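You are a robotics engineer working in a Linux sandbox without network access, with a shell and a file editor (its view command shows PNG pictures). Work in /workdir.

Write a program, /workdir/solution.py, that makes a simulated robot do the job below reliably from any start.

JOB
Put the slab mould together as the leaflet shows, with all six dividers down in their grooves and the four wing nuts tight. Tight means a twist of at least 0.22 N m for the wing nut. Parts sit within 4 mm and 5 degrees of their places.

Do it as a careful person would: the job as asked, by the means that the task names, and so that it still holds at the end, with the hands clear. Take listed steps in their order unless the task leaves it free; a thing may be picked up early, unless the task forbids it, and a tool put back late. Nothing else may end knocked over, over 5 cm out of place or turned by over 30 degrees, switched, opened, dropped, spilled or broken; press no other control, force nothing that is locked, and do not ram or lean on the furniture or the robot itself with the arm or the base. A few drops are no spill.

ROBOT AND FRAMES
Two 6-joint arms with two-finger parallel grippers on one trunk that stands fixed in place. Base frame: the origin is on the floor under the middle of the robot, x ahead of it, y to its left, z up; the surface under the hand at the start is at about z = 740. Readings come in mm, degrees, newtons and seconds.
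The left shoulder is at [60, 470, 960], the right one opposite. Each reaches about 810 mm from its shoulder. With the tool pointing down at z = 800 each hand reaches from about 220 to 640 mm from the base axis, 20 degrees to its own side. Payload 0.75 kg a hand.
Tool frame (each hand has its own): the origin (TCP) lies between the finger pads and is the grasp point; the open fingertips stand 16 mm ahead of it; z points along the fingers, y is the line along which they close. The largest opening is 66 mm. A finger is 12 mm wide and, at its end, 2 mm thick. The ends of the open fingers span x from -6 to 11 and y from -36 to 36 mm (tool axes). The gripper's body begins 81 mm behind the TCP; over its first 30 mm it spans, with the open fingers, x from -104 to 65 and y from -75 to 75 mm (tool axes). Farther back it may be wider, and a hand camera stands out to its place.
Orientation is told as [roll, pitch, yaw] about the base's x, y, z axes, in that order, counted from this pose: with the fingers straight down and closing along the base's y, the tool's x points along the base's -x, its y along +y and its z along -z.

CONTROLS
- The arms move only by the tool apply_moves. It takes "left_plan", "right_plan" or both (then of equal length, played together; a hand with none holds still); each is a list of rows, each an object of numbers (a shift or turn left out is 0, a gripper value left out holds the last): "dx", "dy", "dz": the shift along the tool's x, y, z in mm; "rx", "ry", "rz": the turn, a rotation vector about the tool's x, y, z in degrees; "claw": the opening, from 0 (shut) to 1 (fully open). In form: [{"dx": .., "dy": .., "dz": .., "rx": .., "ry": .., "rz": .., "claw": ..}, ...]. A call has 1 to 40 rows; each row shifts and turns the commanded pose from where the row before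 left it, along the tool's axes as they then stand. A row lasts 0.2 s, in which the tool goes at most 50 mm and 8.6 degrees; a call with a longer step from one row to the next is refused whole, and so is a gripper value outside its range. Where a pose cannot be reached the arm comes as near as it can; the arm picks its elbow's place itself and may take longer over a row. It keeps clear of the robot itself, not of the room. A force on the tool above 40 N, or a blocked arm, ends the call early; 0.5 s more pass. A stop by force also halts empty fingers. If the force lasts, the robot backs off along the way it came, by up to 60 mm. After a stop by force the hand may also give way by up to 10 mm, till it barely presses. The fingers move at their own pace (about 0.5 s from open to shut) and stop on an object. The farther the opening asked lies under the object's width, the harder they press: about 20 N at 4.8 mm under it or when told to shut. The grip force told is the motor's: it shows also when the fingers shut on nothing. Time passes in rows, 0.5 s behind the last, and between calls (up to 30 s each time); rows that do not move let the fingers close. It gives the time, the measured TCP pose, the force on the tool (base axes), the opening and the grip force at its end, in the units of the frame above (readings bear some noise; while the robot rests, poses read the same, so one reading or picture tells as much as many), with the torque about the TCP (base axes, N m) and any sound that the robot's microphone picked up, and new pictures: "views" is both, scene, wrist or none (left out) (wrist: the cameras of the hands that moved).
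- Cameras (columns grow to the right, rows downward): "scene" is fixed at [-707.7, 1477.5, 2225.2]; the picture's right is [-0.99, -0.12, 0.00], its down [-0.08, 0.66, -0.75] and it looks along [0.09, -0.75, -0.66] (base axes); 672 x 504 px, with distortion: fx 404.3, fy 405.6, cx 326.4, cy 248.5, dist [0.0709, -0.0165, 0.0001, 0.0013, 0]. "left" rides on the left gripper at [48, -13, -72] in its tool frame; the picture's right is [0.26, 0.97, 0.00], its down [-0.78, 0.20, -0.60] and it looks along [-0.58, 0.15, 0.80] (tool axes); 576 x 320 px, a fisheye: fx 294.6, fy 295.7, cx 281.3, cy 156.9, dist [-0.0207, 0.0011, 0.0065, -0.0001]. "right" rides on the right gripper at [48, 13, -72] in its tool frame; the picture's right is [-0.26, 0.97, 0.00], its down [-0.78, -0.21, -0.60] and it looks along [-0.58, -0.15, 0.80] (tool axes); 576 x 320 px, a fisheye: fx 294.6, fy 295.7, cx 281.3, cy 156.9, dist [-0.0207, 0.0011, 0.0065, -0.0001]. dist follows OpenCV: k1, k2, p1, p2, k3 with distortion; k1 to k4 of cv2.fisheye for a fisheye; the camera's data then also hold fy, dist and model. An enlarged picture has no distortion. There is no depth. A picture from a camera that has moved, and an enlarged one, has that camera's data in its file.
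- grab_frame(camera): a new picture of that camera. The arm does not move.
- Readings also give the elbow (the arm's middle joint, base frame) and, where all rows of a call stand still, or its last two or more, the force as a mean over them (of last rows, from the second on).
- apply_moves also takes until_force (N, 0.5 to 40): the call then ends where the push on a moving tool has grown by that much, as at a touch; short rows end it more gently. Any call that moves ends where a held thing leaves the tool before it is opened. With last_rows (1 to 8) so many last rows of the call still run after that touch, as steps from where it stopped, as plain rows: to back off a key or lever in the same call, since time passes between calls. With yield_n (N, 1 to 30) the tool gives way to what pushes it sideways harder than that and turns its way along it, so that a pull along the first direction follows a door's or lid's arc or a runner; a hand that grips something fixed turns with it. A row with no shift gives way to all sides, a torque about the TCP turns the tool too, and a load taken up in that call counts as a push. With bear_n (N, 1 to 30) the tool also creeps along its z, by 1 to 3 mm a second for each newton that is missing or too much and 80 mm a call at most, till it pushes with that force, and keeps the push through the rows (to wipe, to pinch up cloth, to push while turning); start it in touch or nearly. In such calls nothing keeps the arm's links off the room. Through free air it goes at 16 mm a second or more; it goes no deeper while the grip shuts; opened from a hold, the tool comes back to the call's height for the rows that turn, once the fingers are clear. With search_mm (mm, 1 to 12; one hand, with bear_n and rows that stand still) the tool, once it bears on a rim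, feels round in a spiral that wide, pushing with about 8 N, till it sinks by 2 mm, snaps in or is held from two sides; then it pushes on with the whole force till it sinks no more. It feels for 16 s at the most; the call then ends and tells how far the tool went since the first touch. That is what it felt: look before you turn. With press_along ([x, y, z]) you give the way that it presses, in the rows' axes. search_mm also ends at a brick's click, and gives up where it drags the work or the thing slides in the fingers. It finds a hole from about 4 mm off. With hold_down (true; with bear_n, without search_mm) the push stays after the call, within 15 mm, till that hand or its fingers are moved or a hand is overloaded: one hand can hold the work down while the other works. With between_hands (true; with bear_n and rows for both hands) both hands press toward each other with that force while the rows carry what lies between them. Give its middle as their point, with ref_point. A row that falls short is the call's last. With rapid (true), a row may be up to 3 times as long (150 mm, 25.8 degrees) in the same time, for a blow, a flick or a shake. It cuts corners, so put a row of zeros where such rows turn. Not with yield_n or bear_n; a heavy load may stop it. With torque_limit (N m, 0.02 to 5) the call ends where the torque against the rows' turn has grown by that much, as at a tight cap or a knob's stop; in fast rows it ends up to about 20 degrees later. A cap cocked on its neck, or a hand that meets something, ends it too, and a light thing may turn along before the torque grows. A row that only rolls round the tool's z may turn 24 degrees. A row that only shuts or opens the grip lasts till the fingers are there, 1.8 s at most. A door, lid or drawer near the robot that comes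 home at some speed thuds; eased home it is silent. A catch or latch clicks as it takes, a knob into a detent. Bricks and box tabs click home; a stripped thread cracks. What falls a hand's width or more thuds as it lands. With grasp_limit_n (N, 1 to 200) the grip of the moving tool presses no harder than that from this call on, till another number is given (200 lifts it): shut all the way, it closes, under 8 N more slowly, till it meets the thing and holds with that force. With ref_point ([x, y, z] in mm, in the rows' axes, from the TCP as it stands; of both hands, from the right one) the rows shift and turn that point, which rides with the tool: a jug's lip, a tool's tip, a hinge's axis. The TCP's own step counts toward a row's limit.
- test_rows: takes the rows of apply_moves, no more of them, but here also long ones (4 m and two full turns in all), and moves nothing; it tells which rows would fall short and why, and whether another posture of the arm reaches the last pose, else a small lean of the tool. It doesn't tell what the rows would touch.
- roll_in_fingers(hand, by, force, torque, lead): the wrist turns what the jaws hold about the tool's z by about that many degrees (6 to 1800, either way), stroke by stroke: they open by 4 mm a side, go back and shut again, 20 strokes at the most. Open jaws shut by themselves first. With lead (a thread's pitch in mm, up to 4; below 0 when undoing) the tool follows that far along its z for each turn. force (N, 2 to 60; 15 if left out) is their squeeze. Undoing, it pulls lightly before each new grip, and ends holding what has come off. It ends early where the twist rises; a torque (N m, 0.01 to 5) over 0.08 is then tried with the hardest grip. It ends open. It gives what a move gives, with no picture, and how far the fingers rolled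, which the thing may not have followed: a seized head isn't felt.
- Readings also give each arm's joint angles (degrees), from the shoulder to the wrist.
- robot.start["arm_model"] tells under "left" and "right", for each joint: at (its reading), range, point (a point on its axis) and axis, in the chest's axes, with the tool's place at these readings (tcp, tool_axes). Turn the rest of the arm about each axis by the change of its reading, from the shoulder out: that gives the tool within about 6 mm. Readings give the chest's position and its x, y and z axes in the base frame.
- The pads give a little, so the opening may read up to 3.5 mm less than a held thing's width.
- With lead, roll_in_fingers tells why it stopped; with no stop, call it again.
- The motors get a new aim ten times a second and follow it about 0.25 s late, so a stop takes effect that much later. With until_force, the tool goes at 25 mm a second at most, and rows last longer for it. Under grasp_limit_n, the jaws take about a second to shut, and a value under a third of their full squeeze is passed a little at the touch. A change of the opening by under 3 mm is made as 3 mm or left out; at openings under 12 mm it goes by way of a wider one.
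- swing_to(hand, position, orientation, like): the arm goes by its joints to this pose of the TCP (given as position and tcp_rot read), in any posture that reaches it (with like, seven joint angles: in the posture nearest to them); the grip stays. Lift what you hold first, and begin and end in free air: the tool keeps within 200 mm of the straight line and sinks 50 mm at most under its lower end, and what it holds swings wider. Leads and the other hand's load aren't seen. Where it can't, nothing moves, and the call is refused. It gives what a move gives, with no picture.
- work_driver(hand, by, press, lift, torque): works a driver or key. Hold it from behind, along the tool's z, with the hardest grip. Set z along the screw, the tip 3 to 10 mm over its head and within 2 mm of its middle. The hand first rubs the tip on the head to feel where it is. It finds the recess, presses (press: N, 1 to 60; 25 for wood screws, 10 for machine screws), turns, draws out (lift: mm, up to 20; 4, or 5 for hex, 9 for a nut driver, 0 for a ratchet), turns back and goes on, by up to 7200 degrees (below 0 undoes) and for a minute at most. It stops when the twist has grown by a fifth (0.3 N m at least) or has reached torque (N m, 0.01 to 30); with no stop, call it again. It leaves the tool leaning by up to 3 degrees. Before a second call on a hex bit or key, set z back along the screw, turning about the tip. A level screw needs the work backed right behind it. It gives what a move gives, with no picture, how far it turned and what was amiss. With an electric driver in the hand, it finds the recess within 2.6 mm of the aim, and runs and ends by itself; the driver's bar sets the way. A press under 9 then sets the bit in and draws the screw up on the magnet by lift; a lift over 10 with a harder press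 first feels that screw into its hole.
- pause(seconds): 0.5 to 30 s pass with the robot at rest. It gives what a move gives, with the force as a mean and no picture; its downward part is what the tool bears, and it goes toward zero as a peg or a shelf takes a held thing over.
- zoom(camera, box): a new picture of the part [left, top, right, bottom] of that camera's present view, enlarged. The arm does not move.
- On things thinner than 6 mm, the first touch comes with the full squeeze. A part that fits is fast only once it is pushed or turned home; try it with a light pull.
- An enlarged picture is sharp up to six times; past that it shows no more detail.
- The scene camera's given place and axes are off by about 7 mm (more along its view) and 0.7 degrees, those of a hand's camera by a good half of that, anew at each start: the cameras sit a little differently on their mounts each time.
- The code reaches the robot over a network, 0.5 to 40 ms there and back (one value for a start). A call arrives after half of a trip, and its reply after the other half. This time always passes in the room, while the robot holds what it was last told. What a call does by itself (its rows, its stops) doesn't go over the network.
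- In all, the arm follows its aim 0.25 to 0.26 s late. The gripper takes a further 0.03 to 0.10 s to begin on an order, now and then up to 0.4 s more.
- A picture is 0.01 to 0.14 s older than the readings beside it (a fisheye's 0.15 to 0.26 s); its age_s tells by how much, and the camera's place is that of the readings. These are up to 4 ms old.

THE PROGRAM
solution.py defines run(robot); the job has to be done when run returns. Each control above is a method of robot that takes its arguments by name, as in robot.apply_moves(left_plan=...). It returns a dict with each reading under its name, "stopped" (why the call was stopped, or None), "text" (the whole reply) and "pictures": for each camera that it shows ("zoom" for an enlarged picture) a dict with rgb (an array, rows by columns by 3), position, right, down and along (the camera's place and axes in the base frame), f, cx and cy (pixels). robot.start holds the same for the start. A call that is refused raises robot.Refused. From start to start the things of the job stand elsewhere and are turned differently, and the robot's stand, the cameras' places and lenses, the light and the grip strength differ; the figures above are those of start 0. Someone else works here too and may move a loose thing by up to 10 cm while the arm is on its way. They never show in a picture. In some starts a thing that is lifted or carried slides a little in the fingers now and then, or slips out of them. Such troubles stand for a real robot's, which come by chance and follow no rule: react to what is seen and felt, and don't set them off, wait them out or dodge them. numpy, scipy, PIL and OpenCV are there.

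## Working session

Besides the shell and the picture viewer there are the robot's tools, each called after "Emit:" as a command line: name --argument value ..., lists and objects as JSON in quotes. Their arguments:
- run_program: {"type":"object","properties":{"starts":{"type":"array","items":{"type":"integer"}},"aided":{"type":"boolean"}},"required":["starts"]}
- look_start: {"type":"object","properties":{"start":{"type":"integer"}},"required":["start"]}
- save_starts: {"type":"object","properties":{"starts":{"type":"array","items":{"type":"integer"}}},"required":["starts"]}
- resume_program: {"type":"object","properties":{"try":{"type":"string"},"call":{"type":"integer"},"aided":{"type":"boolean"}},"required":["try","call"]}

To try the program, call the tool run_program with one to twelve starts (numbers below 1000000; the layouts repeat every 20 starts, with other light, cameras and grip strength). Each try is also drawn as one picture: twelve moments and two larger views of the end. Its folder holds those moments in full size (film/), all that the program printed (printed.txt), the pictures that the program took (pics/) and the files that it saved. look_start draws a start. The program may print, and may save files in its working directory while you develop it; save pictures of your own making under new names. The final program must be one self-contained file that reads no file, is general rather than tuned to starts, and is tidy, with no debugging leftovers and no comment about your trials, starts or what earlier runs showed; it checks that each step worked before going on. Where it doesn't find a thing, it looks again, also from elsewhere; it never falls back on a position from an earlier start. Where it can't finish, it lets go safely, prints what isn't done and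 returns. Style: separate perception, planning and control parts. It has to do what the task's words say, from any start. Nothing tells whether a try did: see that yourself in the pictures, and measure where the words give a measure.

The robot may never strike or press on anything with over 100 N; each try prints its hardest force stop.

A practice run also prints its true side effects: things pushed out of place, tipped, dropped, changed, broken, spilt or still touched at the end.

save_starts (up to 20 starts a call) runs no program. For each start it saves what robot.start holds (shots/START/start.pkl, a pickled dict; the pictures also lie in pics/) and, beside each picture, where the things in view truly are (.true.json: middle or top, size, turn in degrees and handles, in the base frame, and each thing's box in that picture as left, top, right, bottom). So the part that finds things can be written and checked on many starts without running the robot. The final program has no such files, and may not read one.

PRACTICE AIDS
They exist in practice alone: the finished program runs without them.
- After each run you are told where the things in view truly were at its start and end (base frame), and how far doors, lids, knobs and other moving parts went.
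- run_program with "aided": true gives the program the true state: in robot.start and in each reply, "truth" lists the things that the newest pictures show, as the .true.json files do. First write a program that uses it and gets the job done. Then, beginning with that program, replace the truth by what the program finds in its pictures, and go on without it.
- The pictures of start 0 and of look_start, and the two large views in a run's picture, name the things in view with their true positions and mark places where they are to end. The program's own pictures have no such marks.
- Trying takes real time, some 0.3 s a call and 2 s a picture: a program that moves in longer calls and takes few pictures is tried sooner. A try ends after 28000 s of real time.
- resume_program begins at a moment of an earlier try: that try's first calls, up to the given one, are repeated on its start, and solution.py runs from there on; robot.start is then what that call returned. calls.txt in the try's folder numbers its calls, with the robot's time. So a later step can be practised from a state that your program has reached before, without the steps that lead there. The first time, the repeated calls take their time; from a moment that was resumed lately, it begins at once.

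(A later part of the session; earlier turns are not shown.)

```bash
cd /workdir; cat src/k_plan.py src/l_grips.py src/l_haul.py
```

```text
# ----------------------------------------------------------------------------
# Planning: reach, clearance and routes
# ----------------------------------------------------------------------------

STRETCH_LIMIT = 598.0
ROBOT_FRONT, ROBOT_TOP = 205.0, 845.0


def box_points(low, high, pitch):
    """Points over the faces of a box."""
    grid = np.array(list(itertools.product(*(np.linspace(a, b, int((b - a) / pitch) + 2) for a, b in zip(low, high)))))
    return grid[(np.isclose(grid, low) | np.isclose(grid, high)).any(1)]


def finger_points():
    sections, points = np.array(FINGER)[::-1], []
    for z in (17.0, 12, 6, 0, -7, -14, -21, -28, -38, -48, -58):
        x0, x1, y0, y1 = (np.interp(z, sections[:, 0], column) for column in sections[:, 1:].T)
        points += [(x, y, z) for x in np.linspace(x0, x1, 3 if z > -20 else 4) for y in (y0, y1)]
    return np.array(points)


FINGER_POINTS = finger_points()
PALM_POINTS = np.concatenate([box_points(*np.transpose(box), 26) for box in PALM])
HAND_BOXES = np.array(PALM + [((-17, 17), (-35, 35), (-28, 16)), ((-28, 33), (-42, 42), (-76, -28))], float)


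def hand_points(gap):
    finger = FINGER_POINTS + (0, gap / 2, 0)
    return np.r_[finger, finger * (1, -1, 1), PALM_POINTS]


def body_points(mesh, pitch=16):
    return np.concatenate([box_points(low, high, pitch) for low, high in mesh.solids])


class Room:
    """What stands in the way, as boxes."""

    def __init__(self, belief, leave=()):
        names = [name for name in belief.visible() if name not in leave and belief.carrier(name) is None]
        placed = [(inv(belief.pose(name)), box) for name in names for box in belief.bodies[name].mesh.solids]
        placed = placed or [(shift(z=-TABLE_Z), np.array([(200, -600, 0), (800, 600, 2 * STUD_TOP)]))]
        self.turns = np.array([T[:3, :3] for T, _ in placed])
        self.shifts = np.array([T[:3, 3] - box.mean(0) for T, box in placed])
        self.halves = np.array([(box[1] - box[0]) / 2 for _, box in placed])
        self.centres = -np.einsum("nji,nj->ni", self.turns, self.shifts)
        self.tops = self.centres[:, 2] + (np.abs(self.turns[:, :, 2]) * self.halves).sum(1)
        self.back = belief.back

    def clearance(self, points, table=True):
        """The least distance from these points to anything; below zero inside it."""
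        x, z = points[:, 0], points[:, 2]
        least = min(np.maximum(x - ROBOT_FRONT, z - ROBOT_TOP).min(), (self.back + 0.4 * (z - TABLE_Z) - x).min(), 40.0)
        if table:
            least = min(least, z.min() - TABLE_Z)
        points = points[z < self.tops.max() + 40]
        if len(points):
            near = norm(np.maximum(np.abs(self.centres - (points.min(0) + points.max(0)) / 2)
                                   - np.ptp(points, axis=0) / 2, 0)) < norm(self.halves) + 40
            if near.any():
                d = np.abs(points @ self.turns[near].transpose(0, 2, 1) + self.shifts[near, None]) - self.halves[near, None]
                least = min(least, (norm(np.maximum(d, 0)) + np.minimum(d.max(-1), 0)).min())
        return least


def ease(belief, hand, T):
    """How well a pose lies within the arm's reach and ranges (mm or degrees); below zero outside."""
    arm = belief.arms[hand]
    spare = STRETCH_LIMIT - arm.stretch(T)
    if spare < 0:
        return spare
    q = belief.readings_for(hand, T)
    return min(spare, 2 * (np.minimum(q - arm.low, arm.high - q).min() - 4), 2 * (q[4] - 12), 2 * (60 - q[1]) + 10)


def pulled_in(arm, T, limit=601.0):
    """The pose itself, or the nearest one at that height with the wrist within reach."""
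    wrist = T[:3, 3] - arm.tool * T[:3, 2] - arm.shoulder
    allowed = np.sqrt(max(limit ** 2 - wrist[2] ** 2, 0))
    return shift(*-unit(wrist[:2]) * max(norm(wrist[:2]) - allowed, 0)) @ T


def route(belief, hand, start, end, points, floor):
    """Readings from start to the pose end that keep the hand's points above the height floor on the way."""
    arm = belief.arms[hand]

    def lifted(T, share=1.0):
        return pulled_in(arm, shift(z=share * max(floor - apply(T, points)[:, 2].min(), 0)) @ T)

    begin = arm.forward(belief.true_joints(hand, start))
    ends = [arm.inverse(lifted(T)) for T in (begin, end)]
    poses = [lifted(begin, share) for share in (0.33, 0.67)]
    poses += [lifted(arm.forward(q)) for q in np.linspace(*ends, int(np.abs(ends[1] - ends[0]).max() / 5) + 2)]
    poses += [lifted(end, share) for share in (0.67, 0.33, 0)]
    return unwound([start] + [belief.readings_for(hand, T) for T in poses])


def unwound(path):
    path = np.array(path)
    path[:, 5] = np.unwrap(path[:, 5], period=360)
    return path


def viewpoint(belief, hand, target, distance, heading=None, leans=range(-28, 25, 4)):
    """A pose from which the hand's camera sees a point from a distance, at the first lean that is handy."""
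    spot = apply(belief.bodies[hand + " camera"].local, distance * unit((0, -0.1, 1)))
    if heading is None:
        heading = bearing(belief.arms[hand].shoulder, target)
    poses = [tool_pose(target, heading, lean) @ shift(*-spot) for lean in leans]
    spares = [min(ease(belief, hand, T), 20, apply(T, PALM_POINTS)[:, 0].min() - 150) for T in poses]
    return poses[int(np.argmax(spares))]


def hands_apart(first, second, gap=30.0):
    """The least distance between two hands at these poses."""
    points, least = hand_points(gap), np.inf
    for T in (inv(first) @ second, inv(second) @ first):
        d = np.abs(apply(T, points)[:, None] - HAND_BOXES.mean(2)) - np.ptp(HAND_BOXES, axis=2) / 2
        least = min(least, (norm(np.maximum(d, 0)) + np.minimum(d.max(-1), 0)).min())
    return least


def arm_balls(belief, hand, q, load):
    """Balls (x, y, z, radius) that cover the forearm, the hand and points on what it holds."""
    frames = belief.arms[hand].frames(belief.true_joints(hand, q))
    forearm = np.linspace(frames[2][:3, 3], frames[3][:3, 3], 4)
    return np.r_[np.c_[forearm, np.full(4, 50)], [(*apply(frames[5], (-15, 0, -110)), 105), (*frames[5][:3, 3], 45)],
                 np.c_[apply(frames[5], load), np.full(len(load), 20)]]


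def balls_apart(first, second):
    return (norm(first[:, None, :3] - second[:, :3]) - first[:, None, 3] - second[:, 3]).min()
# ----------------------------------------------------------------------------
# Planning: where the parts go and how they are held
# ----------------------------------------------------------------------------

PAD = np.array([3.0, 0.0, 11.0])
MOULD_TOP = BASE_SIZE[2] + HEIGHT
OPENING = {"side": 38.0, "end": 30.0, "long": 22.0, "short": 22.0}
PASSING_COST, HAND_SPACING = 30.0, 16.0
GRIP_DEPTH = {"side": 19.0, "end": 15.0, "long": 13.0, "short": 13.0}

# Each seat: the kind of part, its pose on the base, and the seats whose grooves hold it.
SEATS = {
    "side -": ("side", planar(0, -STUD_V, BASE_SIZE[2], 0), ()),
    "side +": ("side", planar(0, STUD_V, BASE_SIZE[2], 180), ()),
    "end -": ("end", planar(-END_U, 0, BASE_SIZE[2], -90), ("side -", "side +")),
    "end +": ("end", planar(END_U, 0, BASE_SIZE[2], 90), ("side -", "side +")),
    **{f"long {k}": ("long", planar(0, v, BASE_SIZE[2], 0), ("end -", "end +")) for k, v in enumerate((-LONG_V, LONG_V))},
    **{f"short {k}": ("short", planar(u, 0, BASE_SIZE[2], 90), ("side -", "side +")) for k, u in enumerate(SHORT_U)},
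}


def seat_pose(belief, seat, filled):
    """A seat in the world, following the grooves of the walls as they really stand."""
    kind, local, walls = SEATS[seat]
    base = belief.pose("base")
    if not walls:
        return base @ local
    misses = []
    for wall in walls:
        nominal = SEATS[wall][1]
        groove = nominal[:3, 3] + ((local[:3, 3] - nominal[:3, 3]) @ nominal[:3, 0]) * nominal[:3, 0] + HEIGHT * UP
        misses.append(apply(inv(base @ local) @ belief.pose(filled[wall]) @ inv(nominal), groove))
    middle, span = (misses[0] + misses[1]) / 2, misses[1] - misses[0]
    return base @ local @ planar(middle[0], middle[1], 0, np.arctan(span[1] / span[0]) / RAD)


def seat_turns(kind):
    """A divider fits either way round."""
    return (np.eye(4), rot_z(180)) if kind in ("long", "short") else (np.eye(4),)


def entry_height(kind):
    """How far above its seat a part first meets the studs or grooves."""
    return STUD_TOP - BASE_SIZE[2] if kind == "side" else HEIGHT


def plate_grip(kind, along, heading, lean):
    """The tool's pose in the part's frame."""
    return tool_pose((along, 0, HEIGHT - GRIP_DEPTH[kind]), heading, lean) @ shift(*-PAD)


def grip_choices(kind):
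    """Grips (strain, pose in the part's frame) to seat a part with, the mildest first."""
    places = {"side": (0, 8, 16), "end": (0, 12, 30, 45), "long": (0, 8, 42, 50), "short": (0, 12, 46)}[kind]
    choices = [(0.4 * abs(lean) + 0.012 * lean ** 2 + 0.3 * abs(along) + 0.01 * along ** 2, along, heading, lean)
               for along in {sign * x for x in places for sign in (-1, 1)}
               for heading in (0, 180) for lean in range(-32, 37, 4)]
    return [(strain, plate_grip(kind, *grip)) for strain, *grip in sorted(choices)]


def passing_grips(kind):
    """Grips (strain, pose) near a part's end and leaning outward, which leave room for the other hand."""
    along = {"side": 60, "end": 72, "long": 92, "short": 76}[kind]
    return [(0.4 * lean, plate_grip(kind, side * along, heading, -lean * side * (-1 if heading else 1)))
            for lean in range(8, 45, 4) for side in (-1, 1) for heading in (0, 180)]


def access(belief, room, hand, T, gap, rises):
    """How unhandy it is to work at a pose and at these heights above it; inf where it can't be done."""
    spare = np.inf
    for rise in rises:
        spare = min(spare, ease(belief, hand, shift(z=rise) @ T))
        if spare < 0:
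            return np.inf
    clear = room.clearance(apply(T, hand_points(gap)))
    return np.inf if clear < 2.5 else 0.7 * max(22 - spare, 0) + 2 * max(6 - clear, 0)


class Carry:
    """How a part gets into its seat: who holds it where, which way round it goes, and who fetches it."""

    def __init__(self, cost=np.inf, name=None, hand=None, grip=None, turn=None, giver_grip=None, meeting=None):
        self.cost, self.name, self.hand, self.grip, self.turn = cost, name, hand, grip, turn
        self.giver_grip, self.meeting = giver_grip, meeting


def seating_cost(belief, room, hand, kind, seat, grip):
    """The cost of seating a part with a grip, and the better way round for it."""
    return min(((access(belief, room, hand, seat @ turn @ grip, THICKNESS[kind] + 10, (0, entry_height(kind) + 14)), turn)
                for turn in seat_turns(kind)), key=lambda option: option[0])


def meeting_place(belief, kind, grips):
    """A pose in the air for a part at which both hands reach their grips on it, or None."""
    corners = [(x * LENGTH[kind] / 2, 0, 0) for x in (-1, 1)]
    yaw = 90 if grips["left"][0, 3] > grips["right"][0, 3] else -90
    middle = (grips["left"] + grips["right"])[:3, 3] / 2
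    best = (0, None)
    for x, y, turn, pitch in itertools.product((300, 340), (0, -40, 40), range(-45, 46, 15), (0, -12, 12)):
        T = planar(x, y, 0, yaw + turn) @ rot_y(pitch) @ shift(*-middle)
        T = shift(z=TABLE_Z + STUD_TOP + 30 - apply(T, corners)[:, 2].min()) @ T
        poses = [(hand, shift(z=rise) @ T @ grip) for hand, grip in grips.items() for rise in (0, 55)]
        spare = min(min(ease(belief, *pose) for pose in poses), 30) - 0.03 * abs(turn) - 0.2 * abs(pitch)
        best = max(best, (spare, T), key=lambda option: option[0])
    return best[1]


def plan_carry(belief, names, seat):
    """The best way to bring one of these parts to a seat, with one hand or by way of the other."""
    kind, best = belief.bodies[names[0]].kind, Carry()
    rooms, room = {name: Room(belief, [name]) for name in names}, Room(belief, names)

    def taking(name, hand, grip):
        return access(belief, rooms[name], hand, belief.pose(name) @ grip, OPENING[kind], (0, 45))

    seatings = []
    for (strain, grip), hand in itertools.product(grip_choices(kind), HANDS):
        if strain < best.cost:
            cost, turn = seating_cost(belief, room, hand, kind, seat, grip)
            if cost < np.inf:
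                seatings.append((strain + cost, hand, grip, turn))
                for name in names:
                    best = min(best, Carry(strain + cost + taking(name, hand, grip), name, hand, grip, turn),
                               key=lambda carry: carry.cost)
    if best.cost < PASSING_COST:
        return best
    fetches = [(strain + taking(name, hand, grip), hand, grip, name) for strain, grip in passing_grips(kind)
               for hand in HANDS for name in names]
    pairs = [(PASSING_COST + seating[0] + fetch[0], seating[1:], fetch[2:])
             for seating in sorted(seatings, key=lambda option: option[0])[:60]
             for fetch in fetches if fetch[0] < np.inf and fetch[1] != seating[1]]
    for cost, (hand, grip, turn), (giver_grip, name) in sorted(pairs, key=lambda pair: pair[0]):
        if cost >= best.cost:
            break
        if min(hands_apart(giver_grip, shift(z=rise) @ grip) for rise in (0, 25, 55)) > HAND_SPACING:
            meeting = meeting_place(belief, kind, {hand: grip, OTHER[hand]: giver_grip})
            if meeting is not None:
                return Carry(cost, name, hand, grip, turn, giver_grip, meeting)
    return best
# ----------------------------------------------------------------------------
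# Planning: hauling the base by two studs to where the nuts can be turned
# ----------------------------------------------------------------------------

STUD_GRIP_Z = STUD_TOP - 28.0


def holder_outlines(belief):
    rings = [apply(belief.pose(name), [(x, y, 0) for x, y in rectangle(*MESHES[name].solids[0].T[:2])])[:, :2]
             for name in ("wall holder", "divider holder")]
    return np.concatenate([np.linspace(ring, np.roll(ring, 1, 0), 16, False).reshape(-1, 2) for ring in rings])


def base_clearance(centres, yaw, obstacles):
    d = np.abs((obstacles - centres[:, None]) @ rot_z(yaw)[:2, :2]) - MESHES["base"].high[:2]
    return (norm(np.maximum(d, 0)) + np.minimum(d.max(-1), 0)).min(1)


def spot_costs(belief, centres, yaw, obstacles):
    """How ill these places suit the base: studs far from both shoulders, things close by, overhang."""
    R = rot_z(yaw)[:2, :2]
    shoulders = np.array([belief.arms[hand].shoulder[:2] for hand in HANDS])
    far = norm((centres[:, None] + np.array(STUDS) @ R.T)[:, :, None] - shoulders).min(2).max(1)
    clear = base_clearance(centres, yaw, obstacles)
    near_edge = centres[:, 0] - np.abs(R[0]) @ MESHES["base"].high[:2]
    overhang = belief.front - near_edge
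    return (np.maximum(overhang + 12, 0) + 0.5 * np.maximum(far - 555, 0) + 3 * np.maximum(far - 580, 0)
            + 0.6 * np.maximum(28 - clear, 0) + 3 * np.maximum(14 - clear, 0) + 0.15 * abs(wrap(yaw - 90, 180))
            + 0.06 * centres[:, 0] + 0.03 * np.abs(centres[:, 1] - 30)
            + 3 * np.maximum(ROBOT_FRONT + 50 - near_edge, 0) + 3 * np.maximum(overhang - 55, 0))


def densified(corners):
    """Places (x, y, yaw) in short steps through these corners."""
    return np.concatenate([np.linspace(a, b, int(max(norm(b[:2] - a[:2]) / 8, abs(b[2] - a[2]) / 3)) + 1, False)
                           for a, b in zip(corners, corners[1:])] + [corners[-1:]])


def plan_haul(belief, tolerance):
    """Places (x, y, yaw) that lead the base to the best spot; None if it stands well enough."""
    T, obstacles = belief.pose("base"), holder_outlines(belief)
    now = np.r_[T[:2, 3], yaw_of(T)]
    centres = np.stack(np.meshgrid(np.arange(340, 560, 5.0), now[1] + np.arange(-110, 111, 5.0)), -1).reshape(-1, 2)
    yaws = now[2] + wrap(np.arange(72, 109, 3) - now[2], 180)
    costs = np.array([spot_costs(belief, centres, yaw, obstacles) + 0.02 * abs(yaw - now[2])
                      + 0.01 * norm(centres - now[:2]) for yaw in yaws])
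    if spot_costs(belief, now[None, :2], now[2], obstacles)[0] < costs.min() + tolerance:
        return None
    k, n = np.unravel_index(costs.argmin(), costs.shape)
    goal = np.r_[centres[n], yaws[k]]

    def badness(path):
        clear = np.array([base_clearance(place[None, :2], place[2], obstacles)[0] for place in path])
        rear = [place[0] + np.abs(rot_z(place[2])[0, :2]) @ MESHES["base"].high[:2] for place in path]
        return (np.maximum(14 - clear, 0).sum() + np.maximum(np.subtract(rear, belief.back - 8), 0).sum()
                + 0.03 * norm(np.diff(path, axis=0)).sum())

    vias = [(x, y) for x in (goal[0], goal[0] + 25, goal[0] + 50, now[0]) for y in (now[1], *(goal[1] + np.arange(-40, 41, 10)))]
    paths = [np.array([now, goal])] + [np.array([now, (*via, now[2]), (*via, goal[2]), goal]) for via in vias]
    return min(map(densified, paths), key=badness)


def stud_grip(place, stud, heading, lean):
    return tool_pose(apply(planar(*place[:2], TABLE_Z, place[2]), (*stud, STUD_GRIP_Z)), heading, lean) @ shift(*-PAD)


def plan_stage(belief, path):
    """The longest first part of a path that two hands can haul, and each one's (stud, heading, lean).

    The jaws should close along the way that their stud goes, so that the pull does not rest on friction.
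    """
    room = Room(belief, family(belief, "base"))
    count = max(int((np.abs(path[:, 2] - path[0, 2]) < 42).sum()), 2)
    while count >= 2:
        places, options = path[[0, count // 2, count - 1]], {hand: [] for hand in HANDS}
        for hand, stud in itertools.product(HANDS, STUDS):
            track = np.array([stud_grip(place, stud, 0, 0)[:2, 3] for place in path[:count]])
            moves, costs = np.diff(track, axis=0), []
            ahead = bearing(belief.arms[hand].shoulder, track[0])
            for heading, lean in itertools.product(ahead + np.arange(-90, 91, 15), range(0, 37, 6)):
                poses = [stud_grip(place, stud, heading, lean) for place in places]
                if all(belief.arms[hand].stretch(T) < STRETCH_LIMIT for T in poses):
                    sideways = np.abs(moves @ rot_z(heading)[:2, 0]).sum() / (norm(moves).sum() + 1e-9)
                    cost = 30 * sideways ** 2 + 0.3 * lean + sum(access(belief, room, hand, T, 40, (0, 50)) / 3
                                                                 for T in poses)
                    costs.append((cost, (stud, heading, lean), poses))
            options[hand] += sorted((c for c in costs if c[0] < np.inf), key=lambda option: option[0])[:10]
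        for left, right in sorted(itertools.product(*options.values()), key=lambda pair: pair[0][0] + pair[1][0]):
            if left[1][0] != right[1][0] and left[2][0][1, 3] > right[2][0][1, 3] + 60 \
                    and min(hands_apart(A, B, 40) for A, B in zip(left[2], right[2])) > 30:
                return path[:count], {"left": left[1], "right": right[1]}
        count = count * 2 // 3
    return None, None
```

```bash
cd /workdir; cat src/m_drive.py src/n_hands.py src/p_haul.py
```

```text
# ----------------------------------------------------------------------------
# Control: moving the hands in the believed world
# ----------------------------------------------------------------------------

PLAY = np.array([0.26, 0.55, 0.36, 0.06, 0.04, 0.24])
ROW_KEYS = ("dx", "dy", "dz", "rx", "ry", "rz")


class Trouble(Exception):
    """A step that did not work."""


class Moved(Trouble):
    """A thing that is not where it was believed to be."""

    def __init__(self, name):
        super().__init__(f"the {name} is not where it was")
        self.name = name


class Driver:
    """Keeps each arm's aim ahead of its goal by the droop and friction that the readings show."""

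    def __init__(self, robot, belief):
        self.robot, self.belief, self.reply = robot, belief, robot.start
        self.goal = {hand: belief.joints[hand].copy() for hand in HANDS}
        self.lead = {hand: np.zeros(6) for hand in HANDS}
        self.drag = {hand: np.zeros(6) for hand in HANDS}
        self.aim = {hand: read_pose(robot.start, hand) for hand in HANDS}
        self.adrift = set(HANDS)

    def note(self, reply):
        self.reply = reply
        self.belief.follow(reply)
        return reply

    def anchor(self, hand):
        """Give the arm the aim that is kept here as an absolute one, so that the two agree."""
        aim = self.aim[hand]
        turn = Rotation.from_matrix((aim @ TOOL_DOWN)[:3, :3]).as_euler("xyz", degrees=True)
        self.adrift.discard(hand)
        try:
            self.note(self.robot.swing_to(hand=hand, position=aim[:3, 3].tolist(), orientation=turn.tolist(),
                                          like=list(self.reply[hand + "_joint angles"])))
        except self.robot.Refused:
            return
        self.rebase(hand)

    def rebase(self, hand):
        """Take the place where the arm has come to rest as its goal."""
        self.lead[hand] = self.lead[hand] + self.goal[hand] - self.belief.joints[hand]
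        self.goal[hand] = self.belief.joints[hand].copy()

    def intended(self, hand):
        """Where the hand would be if nothing held it back."""
        return self.belief.arms[hand].forward(self.belief.true_joints(hand, self.goal[hand]))

    def line(self, hand, *poses):
        """Readings along straight lines from the intended pose through these poses."""
        path, start = [self.goal[hand]], self.intended(hand)
        for end in poses:
            step = to_vector(inv(start) @ end)
            count = int(max(norm(step[:3]) / 12, norm(step[3:]) / 4)) + 1
            for k in range(1, count + 1):
                q = self.belief.readings_for(hand, blend(start, end, k / count))
                if q is None:
                    raise Trouble(f"the {hand} hand can't reach far enough")
                q[5] = path[-1][5] + wrap(q[5] - path[-1][5])
                path.append(q)
            start = end

    def timing(self, paths, speed, turn):
        """The readings wanted in each row, easing in and out."""
        spans = {}
        for hand, path in paths.items():
            poses = [self.belief.arms[hand].forward(q) for q in path]
            steps = np.array([to_vector(inv(A) @ B) for A, B in zip(poses, poses[1:])])
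            spans[hand] = np.r_[0, np.cumsum(np.maximum(norm(steps[:, :3]) / speed, norm(steps[:, 3:]) / turn) + 1e-9)]
        longest = max(span[-1] for span in spans.values())
        count = int(np.ceil(longest + min(longest, 1.4)))
        pace = np.minimum(np.minimum(np.arange(1, count + 1) * 0.6, np.arange(count, 0, -1) * 0.45), 1)
        share = np.cumsum(pace) / pace.sum()
        return {hand: np.array([np.interp(share * spans[hand][-1], spans[hand], joint) for joint in path.T]).T
                for hand, path in paths.items()}

    def move(self, paths, speed=36.0, turn=7.0, **how):
        return self.play(self.timing(paths, speed, turn), **how)

    def play(self, goals, claws=None, rest=2, touching=False, push=None, **options):
        """Send one row for each goal. push: hand -> force that it is to exert through these rows."""
        claws = claws or {}
        count = max([len(rows) for rows in goals.values()] + [0]) + rest
        plans, rapid = {}, False
        for hand in {*goals, *claws}:
            arm, rows = self.belief.arms[hand], []
            for q in goals.get(hand, []):
                drag = np.clip(self.drag[hand] + (q - self.goal[hand]) / 0.04, -1, 1)
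                self.lead[hand] = self.lead[hand] + PLAY * (drag - self.drag[hand])
                self.goal[hand], self.drag[hand] = q, drag
                T = arm.forward(q + self.lead[hand] + arm.yielding(q, (push or {}).get(hand)))
                step = to_vector(inv(self.aim[hand]) @ T)
                rapid |= norm(step[:3]) > 49.5 or norm(step[3:]) > 8.5
                rows.append(dict(zip(ROW_KEYS, map(float, step))))
                self.aim[hand] = T
            rows += [{"dx": 0.0} for _ in range(count - len(rows))]
            if hand in claws:
                rows[0]["claw"] = float(np.clip(claws[hand] / MAX_GAP, 0, 1))
            plans[hand + "_plan"] = rows
        if rapid:
            options["rapid"] = True
        for first in range(0, count, 40):
            reply = self.note(self.robot.apply_moves(**{key: rows[first:first + 40] for key, rows in plans.items()},
                                                     **options))
            if reply["stopped"] or "out of reach" in reply["text"]:
                for hand in {*goals, *claws}:
                    self.aim[hand], self.goal[hand] = read_pose(reply, hand), self.belief.joints[hand].copy()
                    self.adrift.add(hand)
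                return False
        if not touching:
            for hand in goals:
                self.rebase(hand)
        return True

    def go(self, hand, *poses, claw=None, **how):
        return self.move({hand: self.line(hand, *poses)}, claws=None if claw is None else {hand: claw}, **how)

    def lag(self, hand):
        """How far the hand is held back from its intended place."""
        return (self.belief.pose(hand) - self.intended(hand))[:3, 3]

    def grip(self, hand, opening, rest=4):
        self.play({}, {hand: opening}, rest)
        return self.belief.gap[hand]
# ----------------------------------------------------------------------------
# Control: looking, travelling and settling
# ----------------------------------------------------------------------------

class Hands(Driver):
    """The driver with eyes."""

    def __init__(self, robot, belief):
        super().__init__(robot, belief)
        self.lens = {hand: View(robot.start["pictures"][hand], hand) for hand in HANDS}
        for hand, view in self.lens.items():
            Fit(belief, [view], [hand + " finger+", hand + " finger-"]).commit()
            self.anchor(hand)

    def view(self, hand):
        return View(self.robot.grab_frame(camera=hand)["pictures"][hand], hand)

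    def close_up(self, hand, point, radius):
        """An enlarged view of what lies within a radius of a point."""
        lens = self.lens[hand]
        local = apply(inv(self.belief.pose(lens.camera)), point)
        half = np.clip(radius * lens.focal[0] / norm(local), 48, lens.size[1] / 2 - 1)
        centre = np.clip(lens.project(local), half, lens.size - 1 - half)
        box = [float(x) for x in (*(centre - half), *(centre + half))]
        return View(self.robot.zoom(camera=hand, box=box)["pictures"]["zoom"], hand)

    def see(self, *views):
        """Update the belief from views, unless they show that the base or a holder has been moved."""
        fit = Fit(self.belief, views)
        for board in set(SLOTS) & set(self.belief.visible()):
            count, share = showing(fit, family(self.belief, board))
            if count > 60 and share < 0.3:
                raise Moved(board)
        fit.commit()
        return fit

    def look(self, hand):
        return self.see(self.view(hand))

    def load_of(self, hand):
        """The name of the part that a hand holds, or None."""
        return next((name for name in self.belief.children(hand) if self.belief.bodies[name].kind in LOOSE), None)

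    def load_points(self, hand, pitch):
        """Points on what a hand holds, in the tool's frame."""
        body = self.belief.bodies.get(self.load_of(hand))
        return np.zeros((0, 3)) if body is None else apply(body.local, body_points(body.mesh, pitch))

    def crosses(self, hand, path):
        """Whether a path comes too near the other arm."""
        other, load = OTHER[hand], self.load_points(hand, 50)
        there = arm_balls(self.belief, other, self.goal[other], self.load_points(other, 50))
        gaps = [balls_apart(arm_balls(self.belief, hand, q, load), there) for q in path]
        return min(gaps) < min(10, gaps[0] - 10)

    def travel(self, targets, claws=None, wary=True):
        """Take hands over everything on the table to new poses."""
        floor = Room(self.belief).tops.max() + 16
        paths = {}
        for hand, T in targets.items():
            if ease(self.belief, hand, T) < -5:
                raise Trouble(f"a place is out of the {hand} hand's reach")
            points = np.r_[hand_points(self.belief.gap[hand]), self.load_points(hand, 16)]
            paths[hand] = route(self.belief, hand, self.goal[hand], T, points, floor)
            if wary and len(targets) == 1 and self.crosses(hand, paths[hand]):
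                self.park(OTHER[hand])
        gentle = any(self.load_of(hand) for hand in targets)
        if not self.move(paths, speed=28.0 if gentle else 36.0, claws=claws):
            raise Trouble("an arm was stopped on its way")
        for hand in self.adrift & set(targets):
            if self.belief.pose(hand)[2, 3] > floor + 60:
                self.anchor(hand)

    def park(self, *hands):
        targets = {hand: tool_pose((290, self.belief.arms[hand].shoulder[1], 980), 0) for hand in hands}
        targets = {hand: T for hand, T in targets.items() if norm((T - self.belief.pose(hand))[:3, 3]) > 30}
        if targets:
            self.travel(targets, {hand: MAX_GAP for hand in targets if not self.load_of(hand)}, wary=False)

    def nearer(self, point):
        return min(HANDS, key=lambda hand: norm(self.belief.arms[hand].shoulder - point))

    def view_of(self, hand, point, distance, **how):
        """Go to look at a point from a distance."""
        self.travel({hand: viewpoint(self.belief, hand, np.array(point, float), distance, **how)},
                    None if self.load_of(hand) else {hand: MAX_GAP})
        return self.view(hand)

    def attend(self, hand, point):
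        """Bring the idle hand to where it watches the other one's work at a point."""
        heading = -68 * np.sign(self.belief.arms[hand].shoulder[1])
        T = viewpoint(self.belief, hand, point, 430, heading, (16, 22, 10, 28, 34))
        if norm((T - self.belief.pose(hand))[:3, 3]) > 55 or self.belief.gap[hand] < MAX_GAP - 5:
            self.travel({hand: T}, {hand: MAX_GAP})
            self.look(hand)

    def miss(self, hand, T):
        """The shift and turn, in world axes, that would take the hand to a pose."""
        now = self.belief.pose(hand)
        return np.r_[(T - now)[:3, 3], now[:3, :3] @ to_vector(inv(now) @ T)[3:]]

    def settle(self, hand, T, within=1.0, tries=4, upright=1.5):
        """Nudge the hand till it reads as being at a pose. upright: the slack in height."""
        for _ in range(tries):
            miss = self.miss(hand, T)
            if norm(miss[:2]) < within and abs(miss[2]) < upright and norm(miss[3:]) < 0.6 * within:
                return
            self.go(hand, T, rest=1)

    def approach(self, hand, T, within=1.2):
        """Come down to a pose among other things, lining up first."""
        above = shift(z=26) @ T
        self.go(hand, above, rest=1)
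        self.settle(hand, above, 2.0, upright=5)
        if not self.go(hand, T, speed=14, touching=True, rest=1) or self.lag(hand)[2] > 7:
            self.withdraw(hand, 45)
            raise Trouble(f"the {hand} hand met something on its way down")
        self.rebase(hand)
        self.settle(hand, T, within)

    def withdraw(self, hand, rise, speed=15.0):
        """Go straight up from where the hand is, as far as its reach allows."""
        self.go(hand, pulled_in(self.belief.arms[hand], shift(z=rise) @ self.belief.pose(hand)), speed=speed)
# ----------------------------------------------------------------------------
# Control: hauling the base
# ----------------------------------------------------------------------------

STUD_WIDTH, HAUL_FORCE = 6.0, 3.5


def haul(hands, path, grips):
    """Take two studs and draw the base along the places (x, y, yaw) of a path."""
    belief = hands.belief

    def poses():
        T = belief.pose("base")
        return {hand: stud_grip((*T[:2, 3], yaw_of(T)), *grips[hand]) for hand in HANDS}

    hands.park(*HANDS)
    hands.travel({hand: shift(z=60) @ T for hand, T in poses().items()}, dict.fromkeys(HANDS, 44))
    for hand in HANDS:
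        hands.look(hand)
    for hand, T in poses().items():
        hands.approach(hand, T, 1.5)
    hands.play({}, dict.fromkeys(HANDS, 0), 4)
    held = all(abs(belief.gap[hand] - STUD_WIDTH) < 2.5 for hand in HANDS)
    if held:
        before = {hand: inv(belief.pose(hand)) @ belief.pose("base") @ shift(*grips[hand][0], STUD_GRIP_Z)
                  for hand in HANDS}
        for part in np.array_split(path[1:], len(path) // 9 + 1):
            targets = {hand: [stud_grip(place, *grips[hand]) for place in part] for hand in HANDS}
            push = {hand: HAUL_FORCE * unit((targets[hand][-1] - hands.intended(hand))[:3, 3]) for hand in HANDS}
            if not hands.move({hand: hands.line(hand, *targets[hand]) for hand in HANDS}, speed=7, touching=True,
                              push=push, rest=0):
                break
        a, b = (np.array([*grips[hand][0], 0]) for hand in HANDS)
        p, q = ((belief.pose(hand) @ before[hand])[:3, 3] for hand in HANDS)
        T = planar(*(p + q)[:2] / 2, TABLE_Z, bearing(p, q) - bearing(a, b)) @ shift(*-(a + b) / 2)
        belief.put("base", "base", None, T, (4, 4, 0, 0, 0, 1.5))
        hands.move({hand: hands.line(hand, belief.pose(hand)) for hand in HANDS}, touching=True, rest=0)
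    hands.play({}, dict.fromkeys(HANDS, 44), 3)
    hands.move({hand: hands.line(hand, pulled_in(belief.arms[hand], shift(z=80) @ belief.pose(hand))) for hand in HANDS})
    belief.loosen("base", (1.5, 1.5, 0, 0, 0, 0.5))
    for hand in HANDS:
        hands.look(hand)
    if not held:
        raise Trouble("a hand missed its stud")
```

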